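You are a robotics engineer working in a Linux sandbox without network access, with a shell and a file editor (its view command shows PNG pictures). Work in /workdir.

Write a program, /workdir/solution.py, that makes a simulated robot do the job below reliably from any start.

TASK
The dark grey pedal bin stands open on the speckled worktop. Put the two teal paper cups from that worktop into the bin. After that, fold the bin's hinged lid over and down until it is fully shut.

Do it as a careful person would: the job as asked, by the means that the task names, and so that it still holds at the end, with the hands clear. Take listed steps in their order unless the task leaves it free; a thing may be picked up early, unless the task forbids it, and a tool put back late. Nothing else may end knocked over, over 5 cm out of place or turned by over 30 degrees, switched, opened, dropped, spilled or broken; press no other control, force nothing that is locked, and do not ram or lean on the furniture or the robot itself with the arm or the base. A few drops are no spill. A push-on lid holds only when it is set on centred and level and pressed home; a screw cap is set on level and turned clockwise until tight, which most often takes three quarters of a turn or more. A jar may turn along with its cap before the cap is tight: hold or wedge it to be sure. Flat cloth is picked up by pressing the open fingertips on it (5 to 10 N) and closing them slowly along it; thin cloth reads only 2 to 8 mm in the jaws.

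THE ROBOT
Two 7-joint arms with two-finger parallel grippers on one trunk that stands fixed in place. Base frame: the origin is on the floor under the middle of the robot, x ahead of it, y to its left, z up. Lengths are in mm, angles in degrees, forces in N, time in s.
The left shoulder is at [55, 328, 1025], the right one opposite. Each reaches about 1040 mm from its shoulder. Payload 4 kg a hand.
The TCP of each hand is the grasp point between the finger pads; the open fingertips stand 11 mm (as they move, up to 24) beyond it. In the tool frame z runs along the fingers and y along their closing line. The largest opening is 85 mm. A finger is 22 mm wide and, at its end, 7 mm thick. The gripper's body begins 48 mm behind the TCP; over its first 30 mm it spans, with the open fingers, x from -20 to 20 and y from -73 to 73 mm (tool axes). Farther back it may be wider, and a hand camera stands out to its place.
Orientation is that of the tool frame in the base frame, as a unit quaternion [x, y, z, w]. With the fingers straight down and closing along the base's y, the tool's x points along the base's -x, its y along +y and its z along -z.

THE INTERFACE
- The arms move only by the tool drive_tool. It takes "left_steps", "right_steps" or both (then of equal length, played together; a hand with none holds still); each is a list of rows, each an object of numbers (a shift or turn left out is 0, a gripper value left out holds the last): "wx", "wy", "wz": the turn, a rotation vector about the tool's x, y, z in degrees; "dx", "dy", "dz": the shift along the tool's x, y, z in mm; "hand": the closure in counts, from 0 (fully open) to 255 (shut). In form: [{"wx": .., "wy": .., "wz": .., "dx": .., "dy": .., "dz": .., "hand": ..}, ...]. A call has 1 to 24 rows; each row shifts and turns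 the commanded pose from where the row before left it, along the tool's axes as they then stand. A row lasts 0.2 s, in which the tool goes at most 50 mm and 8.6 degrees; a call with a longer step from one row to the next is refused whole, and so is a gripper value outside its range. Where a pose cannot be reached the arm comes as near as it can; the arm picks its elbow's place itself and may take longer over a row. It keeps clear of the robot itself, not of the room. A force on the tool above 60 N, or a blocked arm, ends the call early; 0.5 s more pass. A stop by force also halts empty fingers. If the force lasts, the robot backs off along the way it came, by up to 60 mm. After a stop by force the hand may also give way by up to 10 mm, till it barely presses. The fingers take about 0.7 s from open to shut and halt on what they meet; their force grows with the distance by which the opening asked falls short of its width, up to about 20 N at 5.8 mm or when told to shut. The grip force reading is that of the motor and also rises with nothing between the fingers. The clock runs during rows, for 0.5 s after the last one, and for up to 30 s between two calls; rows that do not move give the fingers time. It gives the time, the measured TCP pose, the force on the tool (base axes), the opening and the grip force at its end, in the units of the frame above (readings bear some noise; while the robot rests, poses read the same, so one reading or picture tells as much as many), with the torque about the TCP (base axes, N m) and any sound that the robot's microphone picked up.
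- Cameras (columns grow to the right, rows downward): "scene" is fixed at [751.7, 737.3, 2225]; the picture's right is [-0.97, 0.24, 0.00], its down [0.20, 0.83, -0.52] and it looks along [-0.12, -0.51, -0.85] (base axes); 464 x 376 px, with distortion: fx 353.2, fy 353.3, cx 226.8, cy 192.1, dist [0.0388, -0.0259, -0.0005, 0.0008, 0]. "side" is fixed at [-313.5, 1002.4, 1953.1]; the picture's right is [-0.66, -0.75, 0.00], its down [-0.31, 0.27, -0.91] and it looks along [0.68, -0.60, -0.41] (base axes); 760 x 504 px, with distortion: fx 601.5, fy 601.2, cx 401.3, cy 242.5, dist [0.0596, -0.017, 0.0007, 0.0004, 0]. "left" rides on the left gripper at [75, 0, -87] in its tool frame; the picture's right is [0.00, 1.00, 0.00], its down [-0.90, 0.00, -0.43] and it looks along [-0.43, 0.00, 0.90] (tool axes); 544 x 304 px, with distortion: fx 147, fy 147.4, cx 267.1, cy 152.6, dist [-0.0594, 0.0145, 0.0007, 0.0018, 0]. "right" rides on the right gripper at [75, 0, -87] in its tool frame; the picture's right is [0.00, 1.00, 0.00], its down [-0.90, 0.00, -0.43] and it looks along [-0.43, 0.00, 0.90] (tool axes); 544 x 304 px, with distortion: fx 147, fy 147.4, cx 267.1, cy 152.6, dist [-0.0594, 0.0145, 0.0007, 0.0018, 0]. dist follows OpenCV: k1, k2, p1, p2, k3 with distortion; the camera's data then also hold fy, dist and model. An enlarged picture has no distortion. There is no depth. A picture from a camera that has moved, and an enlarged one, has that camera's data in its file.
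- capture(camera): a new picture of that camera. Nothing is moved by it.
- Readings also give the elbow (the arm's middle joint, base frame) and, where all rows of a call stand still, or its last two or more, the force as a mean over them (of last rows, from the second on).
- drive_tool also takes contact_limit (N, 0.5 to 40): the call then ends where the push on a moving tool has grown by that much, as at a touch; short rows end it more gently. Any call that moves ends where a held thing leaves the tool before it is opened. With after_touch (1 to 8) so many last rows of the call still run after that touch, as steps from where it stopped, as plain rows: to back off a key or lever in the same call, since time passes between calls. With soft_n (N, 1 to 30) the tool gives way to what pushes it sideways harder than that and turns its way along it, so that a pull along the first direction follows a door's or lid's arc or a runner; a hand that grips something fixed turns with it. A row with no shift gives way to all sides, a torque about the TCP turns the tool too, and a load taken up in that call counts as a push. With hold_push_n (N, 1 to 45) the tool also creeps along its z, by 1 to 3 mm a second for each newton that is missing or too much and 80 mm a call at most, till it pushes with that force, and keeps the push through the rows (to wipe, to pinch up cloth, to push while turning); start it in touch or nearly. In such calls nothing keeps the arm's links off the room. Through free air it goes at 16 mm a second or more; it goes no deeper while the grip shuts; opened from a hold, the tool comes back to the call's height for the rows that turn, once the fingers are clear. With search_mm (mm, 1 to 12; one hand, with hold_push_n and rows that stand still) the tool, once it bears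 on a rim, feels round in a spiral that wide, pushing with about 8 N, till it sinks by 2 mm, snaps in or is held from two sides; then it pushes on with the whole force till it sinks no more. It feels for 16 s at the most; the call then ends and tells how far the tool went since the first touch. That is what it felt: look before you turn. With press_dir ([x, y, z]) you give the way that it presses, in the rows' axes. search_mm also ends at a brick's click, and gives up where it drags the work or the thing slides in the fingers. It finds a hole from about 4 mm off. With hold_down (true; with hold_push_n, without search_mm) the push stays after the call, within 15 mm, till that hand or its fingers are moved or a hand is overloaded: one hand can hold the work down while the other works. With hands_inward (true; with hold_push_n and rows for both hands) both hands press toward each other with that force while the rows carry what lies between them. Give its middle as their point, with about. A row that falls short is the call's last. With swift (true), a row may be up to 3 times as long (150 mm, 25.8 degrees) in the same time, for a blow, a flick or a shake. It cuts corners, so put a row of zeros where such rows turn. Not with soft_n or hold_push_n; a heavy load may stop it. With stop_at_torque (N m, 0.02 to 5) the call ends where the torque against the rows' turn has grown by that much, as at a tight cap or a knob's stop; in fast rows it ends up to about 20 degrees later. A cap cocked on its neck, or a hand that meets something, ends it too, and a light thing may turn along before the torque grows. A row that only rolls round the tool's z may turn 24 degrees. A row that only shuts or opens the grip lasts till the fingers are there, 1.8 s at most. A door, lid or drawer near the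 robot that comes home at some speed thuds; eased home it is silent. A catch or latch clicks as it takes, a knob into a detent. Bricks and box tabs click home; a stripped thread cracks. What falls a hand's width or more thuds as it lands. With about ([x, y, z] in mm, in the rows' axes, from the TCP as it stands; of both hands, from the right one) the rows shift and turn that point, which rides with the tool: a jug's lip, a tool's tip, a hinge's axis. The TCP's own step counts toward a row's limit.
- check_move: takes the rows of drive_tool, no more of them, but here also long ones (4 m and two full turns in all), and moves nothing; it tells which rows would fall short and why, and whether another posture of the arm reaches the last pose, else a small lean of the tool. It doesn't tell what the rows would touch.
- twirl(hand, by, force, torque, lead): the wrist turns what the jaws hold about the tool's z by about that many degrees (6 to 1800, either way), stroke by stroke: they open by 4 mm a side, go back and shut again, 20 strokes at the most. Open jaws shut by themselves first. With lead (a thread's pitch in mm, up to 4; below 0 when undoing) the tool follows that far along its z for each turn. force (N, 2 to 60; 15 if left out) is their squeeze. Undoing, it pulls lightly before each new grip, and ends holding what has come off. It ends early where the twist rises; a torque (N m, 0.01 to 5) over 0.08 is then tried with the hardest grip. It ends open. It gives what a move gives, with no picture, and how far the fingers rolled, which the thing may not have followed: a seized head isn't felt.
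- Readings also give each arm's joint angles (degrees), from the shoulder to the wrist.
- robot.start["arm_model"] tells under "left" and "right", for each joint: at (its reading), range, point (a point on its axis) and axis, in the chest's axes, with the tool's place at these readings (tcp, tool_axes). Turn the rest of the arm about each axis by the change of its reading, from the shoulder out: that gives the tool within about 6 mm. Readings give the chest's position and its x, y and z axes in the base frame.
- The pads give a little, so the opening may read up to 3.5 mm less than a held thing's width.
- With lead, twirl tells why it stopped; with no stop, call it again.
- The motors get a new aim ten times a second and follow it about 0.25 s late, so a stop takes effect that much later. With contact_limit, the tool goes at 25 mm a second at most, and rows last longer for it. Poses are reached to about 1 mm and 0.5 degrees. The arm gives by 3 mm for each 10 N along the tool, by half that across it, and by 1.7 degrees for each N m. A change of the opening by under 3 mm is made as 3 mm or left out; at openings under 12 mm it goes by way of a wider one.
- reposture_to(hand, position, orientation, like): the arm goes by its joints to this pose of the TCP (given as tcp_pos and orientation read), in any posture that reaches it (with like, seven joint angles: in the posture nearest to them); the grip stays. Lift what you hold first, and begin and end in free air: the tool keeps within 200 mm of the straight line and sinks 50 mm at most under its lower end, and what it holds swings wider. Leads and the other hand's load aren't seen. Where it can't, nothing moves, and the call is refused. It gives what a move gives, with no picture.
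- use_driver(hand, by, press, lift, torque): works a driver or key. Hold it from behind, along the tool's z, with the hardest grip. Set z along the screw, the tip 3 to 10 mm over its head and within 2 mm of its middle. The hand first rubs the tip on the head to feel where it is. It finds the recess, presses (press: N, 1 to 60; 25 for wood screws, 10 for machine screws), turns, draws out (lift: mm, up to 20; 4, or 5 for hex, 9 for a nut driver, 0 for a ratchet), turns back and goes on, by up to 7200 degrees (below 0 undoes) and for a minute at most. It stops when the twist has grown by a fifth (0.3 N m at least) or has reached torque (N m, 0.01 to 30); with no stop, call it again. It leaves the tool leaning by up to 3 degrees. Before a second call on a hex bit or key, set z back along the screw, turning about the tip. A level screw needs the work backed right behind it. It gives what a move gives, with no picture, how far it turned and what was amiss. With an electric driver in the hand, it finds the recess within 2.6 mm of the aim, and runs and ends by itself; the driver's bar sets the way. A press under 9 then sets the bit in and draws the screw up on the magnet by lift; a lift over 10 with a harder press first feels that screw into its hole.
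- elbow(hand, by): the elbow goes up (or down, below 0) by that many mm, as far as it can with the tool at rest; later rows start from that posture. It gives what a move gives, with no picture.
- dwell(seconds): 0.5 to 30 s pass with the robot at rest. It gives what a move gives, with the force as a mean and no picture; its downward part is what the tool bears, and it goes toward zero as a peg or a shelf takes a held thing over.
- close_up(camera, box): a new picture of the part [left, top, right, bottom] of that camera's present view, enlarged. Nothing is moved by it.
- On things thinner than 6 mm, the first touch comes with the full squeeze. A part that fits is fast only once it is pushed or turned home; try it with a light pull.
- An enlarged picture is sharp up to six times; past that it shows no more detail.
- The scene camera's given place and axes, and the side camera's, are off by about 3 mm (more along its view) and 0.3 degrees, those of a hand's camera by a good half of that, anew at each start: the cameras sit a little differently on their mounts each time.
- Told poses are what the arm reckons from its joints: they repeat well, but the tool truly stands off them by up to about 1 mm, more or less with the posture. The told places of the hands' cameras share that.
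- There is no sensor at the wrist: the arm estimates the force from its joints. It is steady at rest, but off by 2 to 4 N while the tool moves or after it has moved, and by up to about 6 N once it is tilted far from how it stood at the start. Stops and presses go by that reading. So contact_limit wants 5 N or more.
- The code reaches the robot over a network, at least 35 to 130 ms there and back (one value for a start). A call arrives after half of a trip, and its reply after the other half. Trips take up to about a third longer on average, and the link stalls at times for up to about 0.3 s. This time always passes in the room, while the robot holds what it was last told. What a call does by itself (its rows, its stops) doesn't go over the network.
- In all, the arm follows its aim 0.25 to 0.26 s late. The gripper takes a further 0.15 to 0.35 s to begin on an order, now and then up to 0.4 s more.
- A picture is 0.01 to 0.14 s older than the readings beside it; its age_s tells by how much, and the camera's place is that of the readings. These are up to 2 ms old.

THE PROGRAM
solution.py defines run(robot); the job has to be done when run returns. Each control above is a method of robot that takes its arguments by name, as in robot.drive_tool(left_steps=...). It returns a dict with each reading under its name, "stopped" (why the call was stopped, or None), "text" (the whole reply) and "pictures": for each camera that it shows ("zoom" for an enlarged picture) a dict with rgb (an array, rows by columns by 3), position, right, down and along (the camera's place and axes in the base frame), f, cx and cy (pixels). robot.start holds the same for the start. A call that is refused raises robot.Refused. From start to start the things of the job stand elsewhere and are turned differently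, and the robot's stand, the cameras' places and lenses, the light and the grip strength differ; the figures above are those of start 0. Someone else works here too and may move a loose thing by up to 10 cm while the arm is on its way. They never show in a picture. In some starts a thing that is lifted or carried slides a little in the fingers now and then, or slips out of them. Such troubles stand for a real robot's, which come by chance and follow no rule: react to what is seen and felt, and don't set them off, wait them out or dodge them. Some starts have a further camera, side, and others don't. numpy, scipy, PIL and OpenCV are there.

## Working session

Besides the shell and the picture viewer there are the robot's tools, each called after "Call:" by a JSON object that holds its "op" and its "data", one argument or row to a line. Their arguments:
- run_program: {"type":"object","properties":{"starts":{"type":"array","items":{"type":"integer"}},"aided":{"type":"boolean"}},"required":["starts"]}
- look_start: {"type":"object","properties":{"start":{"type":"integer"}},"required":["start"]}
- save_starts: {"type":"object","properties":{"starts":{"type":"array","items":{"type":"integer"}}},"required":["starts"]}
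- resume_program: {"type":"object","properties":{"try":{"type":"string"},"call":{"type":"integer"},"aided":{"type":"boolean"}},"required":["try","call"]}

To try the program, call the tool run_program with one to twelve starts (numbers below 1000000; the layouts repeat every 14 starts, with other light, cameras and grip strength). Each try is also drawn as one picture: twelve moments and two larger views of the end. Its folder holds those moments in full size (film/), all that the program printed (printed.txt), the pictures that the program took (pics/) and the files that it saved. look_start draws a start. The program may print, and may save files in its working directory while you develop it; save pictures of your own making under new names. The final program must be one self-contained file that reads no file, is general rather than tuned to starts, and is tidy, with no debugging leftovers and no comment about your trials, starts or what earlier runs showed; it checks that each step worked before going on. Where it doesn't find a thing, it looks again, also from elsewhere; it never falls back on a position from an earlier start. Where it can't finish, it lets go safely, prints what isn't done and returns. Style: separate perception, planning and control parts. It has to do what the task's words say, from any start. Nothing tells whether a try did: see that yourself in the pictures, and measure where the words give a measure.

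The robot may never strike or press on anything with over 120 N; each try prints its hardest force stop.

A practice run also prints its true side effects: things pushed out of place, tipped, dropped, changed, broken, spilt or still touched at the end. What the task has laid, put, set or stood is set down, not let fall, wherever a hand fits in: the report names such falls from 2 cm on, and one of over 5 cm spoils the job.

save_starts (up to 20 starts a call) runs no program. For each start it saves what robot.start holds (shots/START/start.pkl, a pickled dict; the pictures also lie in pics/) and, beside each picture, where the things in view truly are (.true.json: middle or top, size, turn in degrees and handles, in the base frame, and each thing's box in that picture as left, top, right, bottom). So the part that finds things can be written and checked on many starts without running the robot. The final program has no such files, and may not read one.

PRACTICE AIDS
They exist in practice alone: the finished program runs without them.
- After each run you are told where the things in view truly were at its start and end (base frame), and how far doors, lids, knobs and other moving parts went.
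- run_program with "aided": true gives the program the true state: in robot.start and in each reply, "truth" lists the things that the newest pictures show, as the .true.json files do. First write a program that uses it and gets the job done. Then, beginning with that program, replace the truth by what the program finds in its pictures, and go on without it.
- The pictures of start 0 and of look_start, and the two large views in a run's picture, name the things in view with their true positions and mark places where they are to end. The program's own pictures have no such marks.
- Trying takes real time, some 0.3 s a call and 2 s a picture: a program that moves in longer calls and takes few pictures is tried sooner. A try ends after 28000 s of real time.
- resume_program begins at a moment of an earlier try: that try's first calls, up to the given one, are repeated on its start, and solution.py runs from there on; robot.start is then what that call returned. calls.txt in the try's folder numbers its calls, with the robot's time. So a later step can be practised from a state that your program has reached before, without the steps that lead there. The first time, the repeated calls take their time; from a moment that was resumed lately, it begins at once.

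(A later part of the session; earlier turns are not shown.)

```bash
cd /workdir && ls -la . src dev runs 2>/dev/null && wc -l src/* dev/*.py && cat dev/mk.sh
```

```text
.:
total 80
drwxr-xr-x  9 agent agent  4096 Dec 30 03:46 .
drwxr-xr-x 22 root  root   4096 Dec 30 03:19 ..
drwxr-xr-x  2 agent agent  4096 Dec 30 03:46 __pycache__
drwxr-xr-x  2 agent agent  4096 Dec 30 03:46 dev
drwxr-xr-x  2 agent agent  4096 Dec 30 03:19 pics
drwxr-xr-x  8 agent agent  4096 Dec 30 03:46 runs
drwxr-xr-x 62 agent agent  4096 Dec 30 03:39 shots
-rw-r--r--  1 agent agent 43925 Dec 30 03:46 solution.py
drwxr-xr-x  2 agent agent  4096 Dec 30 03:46 src
drwxr-xr-x  3 agent agent  4096 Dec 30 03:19 start0

dev:
total 9836
drwxr-xr-x 2 agent agent    4096 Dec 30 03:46 .
drwxr-xr-x 9 agent agent    4096 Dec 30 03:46 ..
-rw-r--r-- 1 agent agent   36214 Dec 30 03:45 all.py
-rw-r--r-- 1 agent agent    2829 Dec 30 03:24 base.py
-rw-r--r-- 1 agent agent    1269 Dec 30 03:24 e1.py
-rw-r--r-- 1 agent agent    1351 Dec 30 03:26 e2.py
-rw-r--r-- 1 agent agent    2928 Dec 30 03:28 e3.py
-rw-r--r-- 1 agent agent    1245 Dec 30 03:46 e4.py
-rw-r--r-- 1 agent agent    1214 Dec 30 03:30 grid.py
-rw-r--r-- 1 agent agent     556 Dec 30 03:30 grid2.py
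-rw-r--r-- 1 agent agent    1494 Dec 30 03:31 grid3.py
-rw-r--r-- 1 agent agent     256 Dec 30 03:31 io_.py
-rw-r--r-- 1 agent agent    1213 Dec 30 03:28 kin.py
-rw-r--r-- 1 agent agent     988 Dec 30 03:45 lib.py
-rw-r--r-- 1 agent agent 2728298 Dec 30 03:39 m.png
-rw-r--r-- 1 agent agent 3650466 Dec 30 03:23 m1.png
-rw-r--r-- 1 agent agent 3567853 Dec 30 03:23 m2.png
-rwxr-xr-x 1 agent agent     151 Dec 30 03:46 mk.sh
-rw-r--r-- 1 agent agent     749 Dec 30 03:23 montage.py
-rw-r--r-- 1 agent agent     633 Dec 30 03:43 t_fold.py
-rw-r--r-- 1 agent agent    1004 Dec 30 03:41 t_low.py
-rw-r--r-- 1 agent agent     273 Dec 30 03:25 tile.py
-rw-r--r-- 1 agent agent     864 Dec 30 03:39 top.py

runs:
total 32
drwxr-xr-x 8 agent agent 4096 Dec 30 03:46 .
drwxr-xr-x 9 agent agent 4096 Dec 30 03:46 ..
drwxr-xr-x 4 agent agent 4096 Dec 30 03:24 002_start12
drwxr-xr-x 4 agent agent 4096 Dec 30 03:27 003_start2
drwxr-xr-x 4 agent agent 4096 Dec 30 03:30 004_start8
drwxr-xr-x 4 agent agent 4096 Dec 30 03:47 007_start1
drwxr-xr-x 4 agent agent 4096 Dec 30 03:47 007_start2
drwxr-xr-x 4 agent agent 4096 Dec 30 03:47 007_start9

src:
total 60
drwxr-xr-x 2 agent agent  4096 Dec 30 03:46 .
drwxr-xr-x 9 agent agent  4096 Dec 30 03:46 ..
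-rw-r--r-- 1 agent agent  4284 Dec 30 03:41 00_head.py
-rw-r--r-- 1 agent agent  2679 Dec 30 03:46 10_see.py
-rw-r--r-- 1 agent agent 18596 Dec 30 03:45 20_plan.py
-rw-r--r-- 1 agent agent 13193 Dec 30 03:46 22_plan.py
-rw-r--r-- 1 agent agent  3909 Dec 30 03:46 30_control.py
  131 src/00_head.py
   48 src/10_see.py
  363 src/20_plan.py
  257 src/22_plan.py
   84 src/30_control.py
  752 dev/all.py
   51 dev/base.py
   29 dev/e1.py
   29 dev/e2.py
   52 dev/e3.py
   26 dev/e4.py
   22 dev/grid.py
   11 dev/grid2.py
   22 dev/grid3.py
    6 dev/io_.py
   23 dev/kin.py
   15 dev/lib.py
   15 dev/montage.py
    9 dev/t_fold.py
   16 dev/t_low.py
    7 dev/tile.py
   17 dev/top.py
 1985 total
#!/bin/bash
cd /workdir; (cat src/*.py; if [ -n "$1" ]; then echo "import time,pickle"; cat "$@"; fi) > solution.py; python3 -m py_compile solution.py
```

```bash
cd /workdir && cat src/00_head.py src/10_see.py src/20_plan.py
```

```text
"""Put two paper cups into a pedal bin, then fold its lid shut.

Lengths are in mm, angles in degrees, places in the robot's base frame.
The file has four parts: shapes, perception, planning, and control with the job itself.
"""
import itertools
from dataclasses import dataclass, field, replace

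import cv2
import numpy as np
from scipy import ndimage
from scipy.spatial.transform import Rotation

# ======================================================================================
# Shapes: what the things of the job measure, and small geometric helpers
# ======================================================================================

UP = np.array([0.0, 0.0, 1.0])
HANDS = ("left", "right")

WORKTOP_Z = 910.0
BIN_FLOOR_Z = WORKTOP_Z + 24.0
BIN_RIM_Z = WORKTOP_Z + 345.0
BIN_INNER, BIN_OUTER = 116.0, 125.0
HINGE_Z = BIN_RIM_Z + 4.0
LID_RADIUS, LID_OPEN, LID_UNDERSIDE = 124.0, 94.0, -3.0
LID_DOME = ([0.0, 50.0, 85.0, 112.0, 124.0], [32.0, 29.0, 23.0, 14.0, 5.0])  # radius, height
TAB_END, TAB_HALF_WIDTH = 270.0, 36.0
CUP_HALF, CUP_FOOT, CUP_MOUTH, CUP_LIP = 39.0, 24.5, 34.0, 36.0
CUP_BAND = (-26.0, 21.0)  # the teal band, along the axis from the cup's middle
CUP_LEAN = np.degrees(np.arctan2(CUP_LIP - CUP_FOOT, 2 * CUP_HALF))  # of one on its side


def unit(v):
    v = np.asarray(v, float)
    return v / np.maximum(np.linalg.norm(v, axis=-1, keepdims=True), 1e-9)


def dot(a, b):
    return np.einsum("...i,...i->...", a, b)


def heading(azimuth):
    """The level unit vector(s) of an azimuth."""
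    a = np.radians(azimuth)
    return np.stack([np.cos(a), np.sin(a), np.zeros_like(a)], -1)


def azimuth_of(v):
    return np.degrees(np.arctan2(v[..., 1], v[..., 0]))


def angle_between(a, b):
    return np.degrees(np.arccos(np.clip(dot(unit(a), unit(b)), -1, 1)))


def turn(axis, angle):
    return Rotation.from_rotvec(unit(axis) * angle, degrees=True).as_matrix()


def at_height(xy, z):
    return np.array([xy[0], xy[1], z], float)


def tool_frame(along, closing):
    """Tool axes as columns, from the fingers' direction and roughly their closing line."""
    z = unit(along)
    x = unit(np.cross(closing, z))
    return np.stack([x, np.cross(z, x), z], -1)


def leaning_tool(azimuth, lean, camera_ahead=True):
    """Fingers down and leaning toward an azimuth, with a level closing line."""
    along = heading(azimuth) * np.sin(np.radians(lean)) - UP * np.cos(np.radians(lean))
    return tool_frame(along, heading(azimuth + (-90 if camera_ahead else 90)))


def cup_radius(along):
    return np.interp(along, [-CUP_HALF, CUP_HALF], [CUP_FOOT, CUP_MOUTH])


def cup_drop(axis_z):
    """How far a cup's lowest point lies under its middle, from its axis' upward part."""
    level = np.sqrt(np.maximum(1 - axis_z ** 2, 1e-6))
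    return np.maximum(CUP_HALF * axis_z + CUP_FOOT * level, -CUP_HALF * axis_z + CUP_LIP * level)


@dataclass
class Cup:
    """A cup's middle and its axis from foot to mouth, in the base or in the tool frame."""
    middle: np.ndarray
    axis: np.ndarray

    def seen_from(self, position, axes):
        return Cup((self.middle - position) @ axes, self.axis @ axes)

    def carried_by(self, position, axes):
        return Cup(position + axes @ self.middle, axes @ self.axis)

    @property
    def lying(self):
        return abs(self.axis[2]) < 0.7


@dataclass
class Bin:
    """The bin's place, the azimuth from its middle to the hinge, and the lid's angle."""
    xy: np.ndarray
    hinge: float
    lid: float = LID_OPEN

    @property
    def mouth(self):
        return at_height(self.xy, BIN_RIM_Z)

    @property
    def pivot(self):
        return at_height(self.xy, HINGE_Z) + BIN_OUTER * heading(self.hinge)

    def lid_axes(self, angle=None):
        """The lid's directions: from hinge to tab, along the hinge, and out of its dome."""
        a = np.radians(self.lid if angle is None else angle)[..., None]
        back = heading(self.hinge)
        return UP * np.sin(a) - back * np.cos(a), heading(self.hinge + 90), UP * np.cos(a) + back * np.sin(a)

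    def lid_point(self, out, across, up, angle=None):
        a, b, c = self.lid_axes(angle)
        out, across, up = (np.asarray(v, float)[..., None] for v in (out, across, up))
        return self.pivot + out * a + across * b + up * c


# ======================================================================================
# Perception: known shapes fitted to calibrated pictures
# ======================================================================================


class Picture:
    """A picture with its camera's geometry."""

    def __init__(self, data, camera):
        self.camera = camera
        self.rgb = np.asarray(data["rgb"], np.float32)
        self.height, self.width = self.rgb.shape[:2]
        self.position = np.array(data["position"], float)
        self.axes = np.array([data["right"], data["down"], data["along"]], float).T
        self.focal = np.array([data["f"], data.get("fy") or data["f"]], float)
        self.centre = np.array([data["cx"], data["cy"]], float)
        self.dist = np.array(data["dist"] if data.get("dist") is not None else np.zeros(5), float)

    def project(self, points):
        """Pixels of points, and whether they fall in the picture."""
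        local = (points - self.position) @ self.axes
        depth = np.maximum(local[..., 2], 1e-3)
        x, y = np.clip(local[..., 0] / depth, -3, 3), np.clip(local[..., 1] / depth, -3, 3)
        k1, k2, p1, p2, k3 = self.dist
        r2 = x * x + y * y
        gain = 1 + r2 * (k1 + r2 * (k2 + r2 * k3))
        bent = [x * gain + 2 * p1 * x * y + p2 * (r2 + 2 * x * x), y * gain + p1 * (r2 + 2 * y * y) + 2 * p2 * x * y]
        pixels = np.stack(bent, -1) * self.focal + self.centre
        size = np.array([self.width, self.height])
        widest = 1.5 * ((np.maximum(self.centre, size - self.centre) / self.focal) ** 2).sum()
        return pixels, (local[..., 2] > 20) & (r2 < widest) & ((pixels >= 1) & (pixels <= size - 2)).all(-1)

    def on_level(self, pixel, z):
        """The point at height z that a pixel shows, or None."""
        matrix = np.array([[self.focal[0], 0, self.centre[0]], [0, self.focal[1], self.centre[1]], [0, 0, 1]])
        ray = self.axes @ [*cv2.undistortPoints(np.array([[pixel]], float), matrix, self.dist)[0, 0], 1]
        return self.position + ray * (z - self.position[2]) / ray[2] if ray[2] < -0.05 and self.position[2] > z else None

    def box_round(self, point, radius):
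        """The part of the picture that shows a ball round a point, or None."""
        directions = unit([d for d in itertools.product((-1, 0, 1), repeat=3) if any(d)])
        if not self.project(point)[1]:
            return None
        pixels = self.project(point + radius * directions)[0]
        low, high = np.maximum(pixels.min(0), 0), np.minimum(pixels.max(0), [self.width, self.height])
        return [int(v) for v in (*low, *np.ceil(high))] if (high - low).min() > 8 else None


# ======================================================================================
# Planning: the arm as a chain of balls, the room as distances, paths by least squares
# ======================================================================================

OPEN_WIDTH = 85.0
GRIP_DEPTH = 10.0  # of the TCP under the mouth of a standing cup
SLEEVE, FINGER, LOAD = 1, 2, 3  # kinds of ball besides the arm's own (0)


def fingertip(width):
    """How far the fingertips stand beyond the TCP."""
    return np.interp(width, [0, 30, 60, OPEN_WIDTH], [24.5, 23.5, 18.5, 11.0])


def hand_balls(width, load):
    """Rows of x, y, z, radius and kind that cover the hand, in the tool frame."""
    tip, pad = fingertip(width), width / 2 + 7
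    knuckle = np.interp(width, [0, OPEN_WIDTH], [34, 58])
    body = [(0, 0, z, 38.5) for z in range(-128, -265, -19)]
    body += [(0, -18, -80, 24), (0, 18, -80, 24), (82, 0, -104, 19), (52, 0, -118, 14),
             (-40, -8, -100, 16), (-40, 8, -100, 16), (-40, 0, -114, 18), (45, 0, -180, 20)]
    body += [(61, y, -156, 17) for y in (-32, 0, 32)]
    fingers = []
    for side in (-1, 1):
        body += [(0, side * 53, -86, 17), (0, side * (knuckle + 53) / 2, tip - 81, 17),
                 (0, side * knuckle, tip - 60, 17), (0, side * (pad + 1), tip - 47, 14)]
        fingers += [(x, side * pad, tip - back, 7.5) for x in (-4.5, 4.5) for back in (6, 18, 31)]
    rows = [(*b, SLEEVE) for b in body] + [(*b, FINGER) for b in fingers]
    if load is not None:
        rows += [(*(load.middle + s * load.axis), r, LOAD) for s, r in ((-18, 29), (2, 32), (22, 36))]
    return np.array(rows, float)


class Arm:
    """Kinematics of one arm; every method takes any stack of postures."""

    def __init__(self, start, name):
        model = start["arm_model"][name]
        chest, axes = np.array(start["chest position"]), np.array(start["chest axes"]).T
        self.name = name
        self.zero = np.array(model["at"])
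        self.low, self.high = np.array(model["range"]).T
        self.points = np.array(model["point"]) @ axes.T + chest
        self.axes = unit(np.array(model["axis"]) @ axes.T)
        self.skews = np.cross(np.eye(3), self.axes[:, None])
        self.tcp = axes @ model["tcp"] + chest
        self.tool_axes = Rotation.from_matrix(axes @ np.array(model["tool_axes"]).T).as_matrix()
        self.shoulder, elbow, wrist = self.points[[1, 3, 5]]
        self.span = np.linalg.norm(elbow - self.shoulder) + np.linalg.norm(wrist - elbow)
        self.hand_length = np.linalg.norm(self.tcp - wrist)
        balls = [(2, self.shoulder + (elbow - self.shoulder) * f, 54) for f in (0.3, 0.5, 0.7, 0.85)]
        balls += [(2, elbow, 70)]
        balls += [(3, elbow + (wrist - elbow) * f, r) for f, r in ((0.2, 56), (0.36, 47), (0.5, 41), (0.62, 39))]
        for side in (-1, 1):
            wide = side * self.axes[5]
            balls += [(4, wrist + unit(elbow - wrist) * d + wide * w, 37) for d, w in ((88, 3), (58, 8), (29, 15), (0, 19))]
            balls += [(5, wrist + unit(self.tcp - wrist) * 26 + wide * 14, 37)]
        self.ball_links, self.ball_points, self.ball_radii = map(np.array, zip(*balls))

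    def links(self, q):
        """Rotation and shift of each link from the model's posture."""
        a = np.radians(q - self.zero)[..., None, None]
        steps = np.eye(3) + np.sin(a) * self.skews + (1 - np.cos(a)) * (self.skews @ self.skews)
        offsets = self.points - np.einsum("...jab,jb->...ja", steps, self.points)
        rotations, shifts = [steps[..., 0, :, :]], [offsets[..., 0, :]]
        for j in range(1, 7):
            shifts.append(shifts[-1] + np.einsum("...ab,...b->...a", rotations[-1], offsets[..., j, :]))
            rotations.append(rotations[-1] @ steps[..., j, :, :])
        return np.stack(rotations, -3), np.stack(shifts, -2)

    def tool(self, q, links=None):
        rotations, shifts = links or self.links(q)
        return rotations[..., 6, :, :] @ self.tcp + shifts[..., 6, :], rotations[..., 6, :, :] @ self.tool_axes

    def jacobian(self, q):
        """The tool's pose and its rates per radian, with shifts in units of 300 mm."""
        rotations, shifts = links = self.links(q)
        position, axes = self.tool(q, links)
        joint_axes = np.einsum("...jab,jb->...ja", rotations, self.axes)
        joint_points = np.einsum("...jab,jb->...ja", rotations, self.points) + shifts
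        linear = np.cross(joint_axes, position[..., None, :] - joint_points) / 300
        return position, axes, np.swapaxes(np.concatenate([linear, joint_axes], -1), -1, -2)

    def solve(self, q, position, axes, rounds=40):
        """Postures for tool poses by least joint motion from q, and whether they got there."""
        q = np.array(np.broadcast_arrays(q, position[..., :1])[0], float)
        for _ in range(rounds):
            now, now_axes, jacobian = self.jacobian(q)
            twist = Rotation.from_matrix((axes @ np.swapaxes(now_axes, -1, -2)).reshape(-1, 3, 3)).as_rotvec()
            error = np.concatenate([(position - now) / 300, twist.reshape(now.shape)], -1)
            miss = np.linalg.norm(error, axis=-1)
            if miss.max() < 2e-4:
                break
            gram = jacobian @ np.swapaxes(jacobian, -1, -2) + (1e-4 + 0.02 * miss[..., None, None] ** 2) * np.eye(6)
            step = np.degrees(np.einsum("...ij,...i->...j", jacobian, np.linalg.solve(gram, error[..., None])[..., 0]))
            step *= np.minimum(1, 25 / np.maximum(np.abs(step).max(-1, keepdims=True), 1e-9))
            q = np.clip(q + step, self.low + 4, self.high - 4)
        return q, miss < 3e-3

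    def seeds(self, position, axes):
        """Rough elbow-up postures for tool poses, one per swivel and way of folding the shoulder."""
        wrist = position - axes[..., 2] * self.hand_length
        bearing = azimuth_of(wrist - self.shoulder)[..., None] * self.axes[0, 2]
        patterns = np.array([[-150, -35, -40, 60, -20, 75, 0], [-120, -35, -80, 60, -45, 75, 0],
                             [-30, 35, -140, 60, 20, 75, 0], [30, 35, 140, 60, -20, 75, 0],
                             [150, -35, 40, 60, 20, 75, 0]], float)
        q = np.array(np.broadcast_arrays(patterns, bearing[..., None])[0])
        q[..., 0] = np.clip(q[..., 0] + bearing, self.low[0] + 10, self.high[0] - 10)
        now = self.tool(q)[1]
        wanted = axes[..., None, :, 0]
        roll = np.degrees(np.arctan2(dot(wanted, now[..., 1]), dot(wanted, now[..., 0])))
        q[..., 6] = np.clip(roll * np.sign(self.axes[6] @ self.tool_axes[:, 2]), -165, 165)
        return q

    def postures(self, position, axes):
        """Several postures for each tool pose, and which of them reach it."""
        return self.solve(self.seeds(position, axes), position[..., None, :], axes[..., None, :, :])

    def strain(self, q):
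        """By how many degrees a posture is uncomfortably near each joint's ends and each singularity."""
        ends = np.minimum(q - self.low, self.high - q) - 18
        singular = np.hypot(q[..., [1, 5]], np.abs(q[..., [2, 4]]) - 90) - 35
        return np.maximum(0, -np.concatenate([ends, singular], -1))


class Body:
    """An arm with its hand at some opening and, maybe, a cup in it."""

    def __init__(self, arm, width=OPEN_WIDTH, load=None):
        self.arm, self.load = arm, load
        hand = hand_balls(width, load)
        self.offsets = hand[:, :3]
        self.radii = np.r_[arm.ball_radii, hand[:, 3]]
        self.kinds = np.r_[np.zeros(len(arm.ball_radii)), hand[:, 4]]

    def place(self, q):
        """The balls' middles, and the tool's position and axes."""
        arm = self.arm
        rotations, shifts = links = arm.links(q)
        position, axes = arm.tool(q, links)
        limbs = np.einsum("...jab,jb->...ja", rotations[..., arm.ball_links, :, :], arm.ball_points)
        hand = position[..., None, :] + self.offsets @ np.swapaxes(axes, -1, -2)
        return np.concatenate([limbs + shifts[..., arm.ball_links, :], hand], -2), position, axes


def corner(a, b):
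    """Signed distance to the region where both of two square-set distances are negative."""
    return np.hypot(np.maximum(a, 0), np.maximum(b, 0)) + np.minimum(np.maximum(a, b), 0)


def lid_distance(points, bin_, angle=None):
    out, across, up = (dot(points - bin_.pivot, v[..., None, :]) for v in bin_.lid_axes(angle))
    radius = np.hypot(out - LID_RADIUS, across)
    disc = corner(radius - LID_RADIUS, np.maximum(LID_UNDERSIDE - up, up - np.interp(radius, *LID_DOME)))
    plan = corner(np.abs(across) - TAB_HALF_WIDTH, np.abs(out - TAB_END + 20) - 20)
    return np.minimum(disc, corner(plan, np.abs(up - 2) - 4))


def cup_distance(points, cup):
    along = (points - cup.middle) @ cup.axis
    radius = np.sqrt(np.maximum(dot(points - cup.middle, points - cup.middle) - along ** 2, 0))
    return corner(radius - cup_radius(along) - 2, np.abs(along) - CUP_HALF)


@dataclass
class Room:
    """All that an arm has to keep clear of."""
    bin: Bin = None
    cups: list = field(default_factory=list)
    clutter: object = None  # maps points to their distance from things on the worktop
    other_arm: tuple = None  # middles and radii of its balls

    def bin_gaps(self, body, points, hollow=False):
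        radius = np.linalg.norm(points[..., :2] - self.bin.xy, axis=-1)
        wall = np.maximum(radius - BIN_OUTER, BIN_INNER - radius) if hollow else radius - BIN_OUTER
        hinge = np.clip((points - self.bin.pivot) @ heading(self.bin.hinge + 90), -30, 30)
        block = np.linalg.norm(points - self.bin.lid_point(0, hinge, 0) + 3 * UP, axis=-1) - 14
        return np.minimum(corner(wall, points[..., 2] - BIN_RIM_Z), block) - body.radii

    def robot_gaps(self, body, points):
        gaps = corner(points[..., 0] + np.where(body.kinds > 0, -130, 40), np.abs(points[..., 1]) - np.where(body.kinds > 0, 400, 140))
        if self.other_arm is not None:
            middles, radii = self.other_arm
            squares = dot(points, points)[..., None] - 2 * points @ middles.T + dot(middles, middles)
            gaps = np.minimum(gaps, (np.sqrt(np.maximum(squares, 0)) - radii).min(-1) - 25)
        return gaps - body.radii

    def gaps(self, body, points, hollow=False):
        """Each ball's clearance from each kind of obstacle, side by side."""
        floor = BIN_FLOOR_Z if hollow else WORKTOP_Z
        gaps = [np.where(body.kinds == LOAD, 999, points[..., 2] - floor - body.radii), self.robot_gaps(body, points)]
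        if self.bin is not None:
            gaps += [self.bin_gaps(body, points, hollow), lid_distance(points, self.bin) - body.radii]
        if self.cups:
            gaps.append(np.min([cup_distance(points, cup) for cup in self.cups], 0) - body.radii)
        if self.clutter is not None and not hollow:
            gaps.append(self.clutter(points) - body.radii)
        return np.concatenate(gaps, -1)

    def clearance(self, body, q, hollow=False):
        return self.gaps(body, body.place(q)[0], hollow).min(-1)


def shortfall(value, wanted):
    return np.maximum(0, wanted - value)


def between(path, step=2.0):
    """A joint path with postures put in so that no joint moves more than a step at a time."""
    parts = [np.linspace(a, b, int(np.abs(b - a).max() / step) + 2)[1:] for a, b in zip(path, path[1:])]
    return np.concatenate([path[:1], *parts])


def relax(arm, path, residuals, pinned=False, tension=0.1, swivel=0.0, rounds=40):
    """Least squares over a joint path: residuals at each posture, plus smoothness.

    swivel penalises motion that leaves the tool in place, which rows cannot command.
    Gives the path and its cost.
    """
    count = len(path)
    first = np.kron(np.diff(np.eye(count), axis=0), np.eye(7))
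    second = np.kron(np.diff(np.eye(count), 2, axis=0), np.eye(7))
    smooth = tension ** 2 * (first.T @ first + 4 * second.T @ second)
    free = slice(7, -7) if pinned else slice(None)
    nudges = np.vstack([np.zeros(7), 0.02 * np.eye(7)])[:, None]

    def stiffness(q):
        if not swivel:
            return smooth
        idle = np.linalg.svd(arm.jacobian((q[1:] + q[:-1]) / 2)[2])[2][:, -1]
        drift = swivel * np.einsum("kj,kjn->kn", idle, first.reshape(count - 1, 7, -1))
        return smooth + drift.T @ drift

    def cost(q, matrix):
        return (residuals(q) ** 2).sum() + q.ravel() @ matrix @ q.ravel()

    damping, value = 0.05, np.inf
    for _ in range(rounds):
        matrix = stiffness(path)
        probes = residuals(path + nudges)
        slopes = np.moveaxis(probes[1:] - probes[0], 0, 1) / 0.02
        normal = matrix.copy()
        for k, block in enumerate(slopes @ np.swapaxes(slopes, 1, 2)):
            normal[7 * k:7 * k + 7, 7 * k:7 * k + 7] += block
        gradient = np.einsum("kjr,kr->kj", slopes, probes[0]).ravel() + matrix @ path.ravel()
        before = value = (probes[0] ** 2).sum() + path.ravel() @ matrix @ path.ravel()
        for _ in range(8):
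            step = np.zeros(7 * count)
            step[free] = np.linalg.solve((normal + damping * np.eye(7 * count))[free, free], -gradient[free])
            trial = np.clip(path + step.reshape(-1, 7), arm.low, arm.high)
            trial_cost = cost(trial, matrix)
            if trial_cost < before:
                path, value, damping = trial, trial_cost, damping / 3
                break
            damping = max(damping * 5, 0.01)
        if before - value < 1e-3 * before:
            break
    return path, value


def plan_transfer(body, room, start, goal, detours, over_worktop=None):
    """A clear joint path between two postures, or None. A load is kept level and over the worktop."""
    arm = body.arm
    ends = room.gaps(body, body.place(np.array([start, goal]))[0])
    share = np.linspace(0, 1, 24)
    wanted = np.minimum(45, np.minimum(ends[0] + 200 * share[:, None], ends[1] + 200 * share[::-1, None]))
    needed = np.minimum(18, ends.min(0) - 4)

    def residuals(q):
        points, position, axes = body.place(q)
        parts = [0.5 * shortfall(room.gaps(body, points), wanted), 0.15 * arm.strain(q)]
        if body.load is not None:
            parts.append(0.2 * shortfall(60, angle_between(axes[..., 2], -UP) - 15)[..., None])
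            if over_worktop is not None:
                parts.append(0.02 * np.clip(60 - over_worktop(position), 0, 250)[..., None])
        return np.concatenate(parts, -1)

    for detour in [(start + goal) / 2, *detours]:
        guess = np.stack([np.interp(share, [0, 0.5, 1], joint) for joint in zip(start, detour, goal)], -1)
        path, _ = relax(arm, guess, residuals, pinned=True, tension=0.25)
        if (room.gaps(body, body.place(between(path))[0]) >= needed).all():
            return path
    return None


@dataclass
class Lowering:
    """A joint path that takes a held cup from above the bin's mouth to its floor."""
    path: np.ndarray
    cost: float
    clearance: float
    fall: float
    tilt: float

    @property
    def good(self):
        return self.clearance > 10 and self.fall < 8 and self.tilt < 18

    @property
    def possible(self):
        return self.clearance > 4 and self.fall < 18


def resting_tilt(axis_z):
    """The angle between a cup's axis and the nearest way it can rest."""
    angle = np.degrees(np.arccos(np.clip(axis_z, -1, 1)))
    return np.minimum(np.minimum(angle, 180 - angle), np.abs(angle - 90 + CUP_LEAN))


def plan_lowering(arm, load, room, leave_room, guess=None):
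    """The best way found to set a held cup on the bin's floor; leave_room keeps it off the middle."""
    body = Body(arm, OPEN_WIDTH, load)
    bin_ = room.bin
    heights = np.linspace(BIN_RIM_Z + 35, BIN_FLOOR_Z + 2, 21)
    last = np.arange(len(heights)) == len(heights) - 1

    def cup_state(position, axes):
        middle, axis_z = position + axes @ load.middle, axes[..., 2, :] @ load.axis
        offset = np.linalg.norm(middle[..., :2] - bin_.xy, axis=-1)
        return middle[..., 2] - cup_drop(axis_z) - heights, offset, resting_tilt(axis_z)

    def residuals(q):
        points, position, axes = body.place(q)
        high, offset, tilt = cup_state(position, axes)
        gaps = room.gaps(body, points, hollow=True)
        task = [np.where(high < 0, 3, 0.8) * high, 0.3 * shortfall(60, offset),
                last * shortfall(offset, 44 * leave_room), last * 0.45 * shortfall(6, tilt)]
        return np.concatenate([0.12 * shortfall(gaps, 26), 0.7 * shortfall(gaps, 15), 0.12 * arm.strain(q),
                               0.5 * shortfall(q[..., 3:4], 16), np.stack(task, -1)], -1)

    def polish(path, rounds):
        path, cost = relax(arm, path, residuals, tension=0.16, swivel=1.0, rounds=rounds)
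        high, _, tilt = cup_state(*arm.tool(path))
        clearance = room.clearance(body, between(path, 1.0), True).min()
        return Lowering(path, cost + 2 * shortfall(clearance, 13) ** 2, clearance, high[-1] + 2, tilt[-1])

    guesses = [guess] if guess is not None else lowering_guesses(body, room, heights, residuals)
    drafts = sorted((polish(path, 8) for path in guesses), key=lambda plan: plan.cost)
    return min((polish(plan.path, 60) for plan in drafts[:4]), key=lambda plan: plan.cost, default=None)


def lowering_guesses(body, room, heights, residuals):
    """First paths to improve on: for each side of the floor and roll of the hand, the best posture."""
    arm, load = body.arm, body.load
    bearing = azimuth_of(room.bin.mouth - arm.shoulder)
    depth = np.linspace(0, 1, len(heights))
    positions, frames = [], []
    for roll, side, low_lean in ((0, 0, 20), (0, 180, 5), (0, 90, 12), (0, -90, 12), (70, 90, 12),
                                 (-70, -90, 12), (180, 0, 12), (130, 45, 12), (-130, -45, 12)):
        axes = np.array([leaning_tool(bearing, lean) @ turn(UP, roll) for lean in np.interp(depth, [0, 0.5, 1], [48, 20, low_lean])])
        middles = at_height(room.bin.xy, 0) + np.outer(40 * depth ** 2, heading(bearing + side))
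        middles[:, 2] = heights + cup_drop(axes[:, 2] @ load.axis)
        positions.append(middles - axes @ load.middle)
        frames.append(axes)
    positions, frames = np.array(positions), np.array(frames)
    steps = [arm.postures(positions[:, -1], frames[:, -1])[0]]
    for k in range(len(heights) - 2, -1, -1):
        steps.append(arm.solve(steps[-1], positions[:, k, None], frames[:, k, None], rounds=8)[0])
    paths = np.stack(steps[::-1], -2)
    costs = (residuals(paths) ** 2).sum((-1, -2)) + 0.05 * (np.diff(paths, axis=-2) ** 2).sum((-1, -2))
    return [options[np.argmin(cost)] for options, cost in zip(paths, costs)]
```

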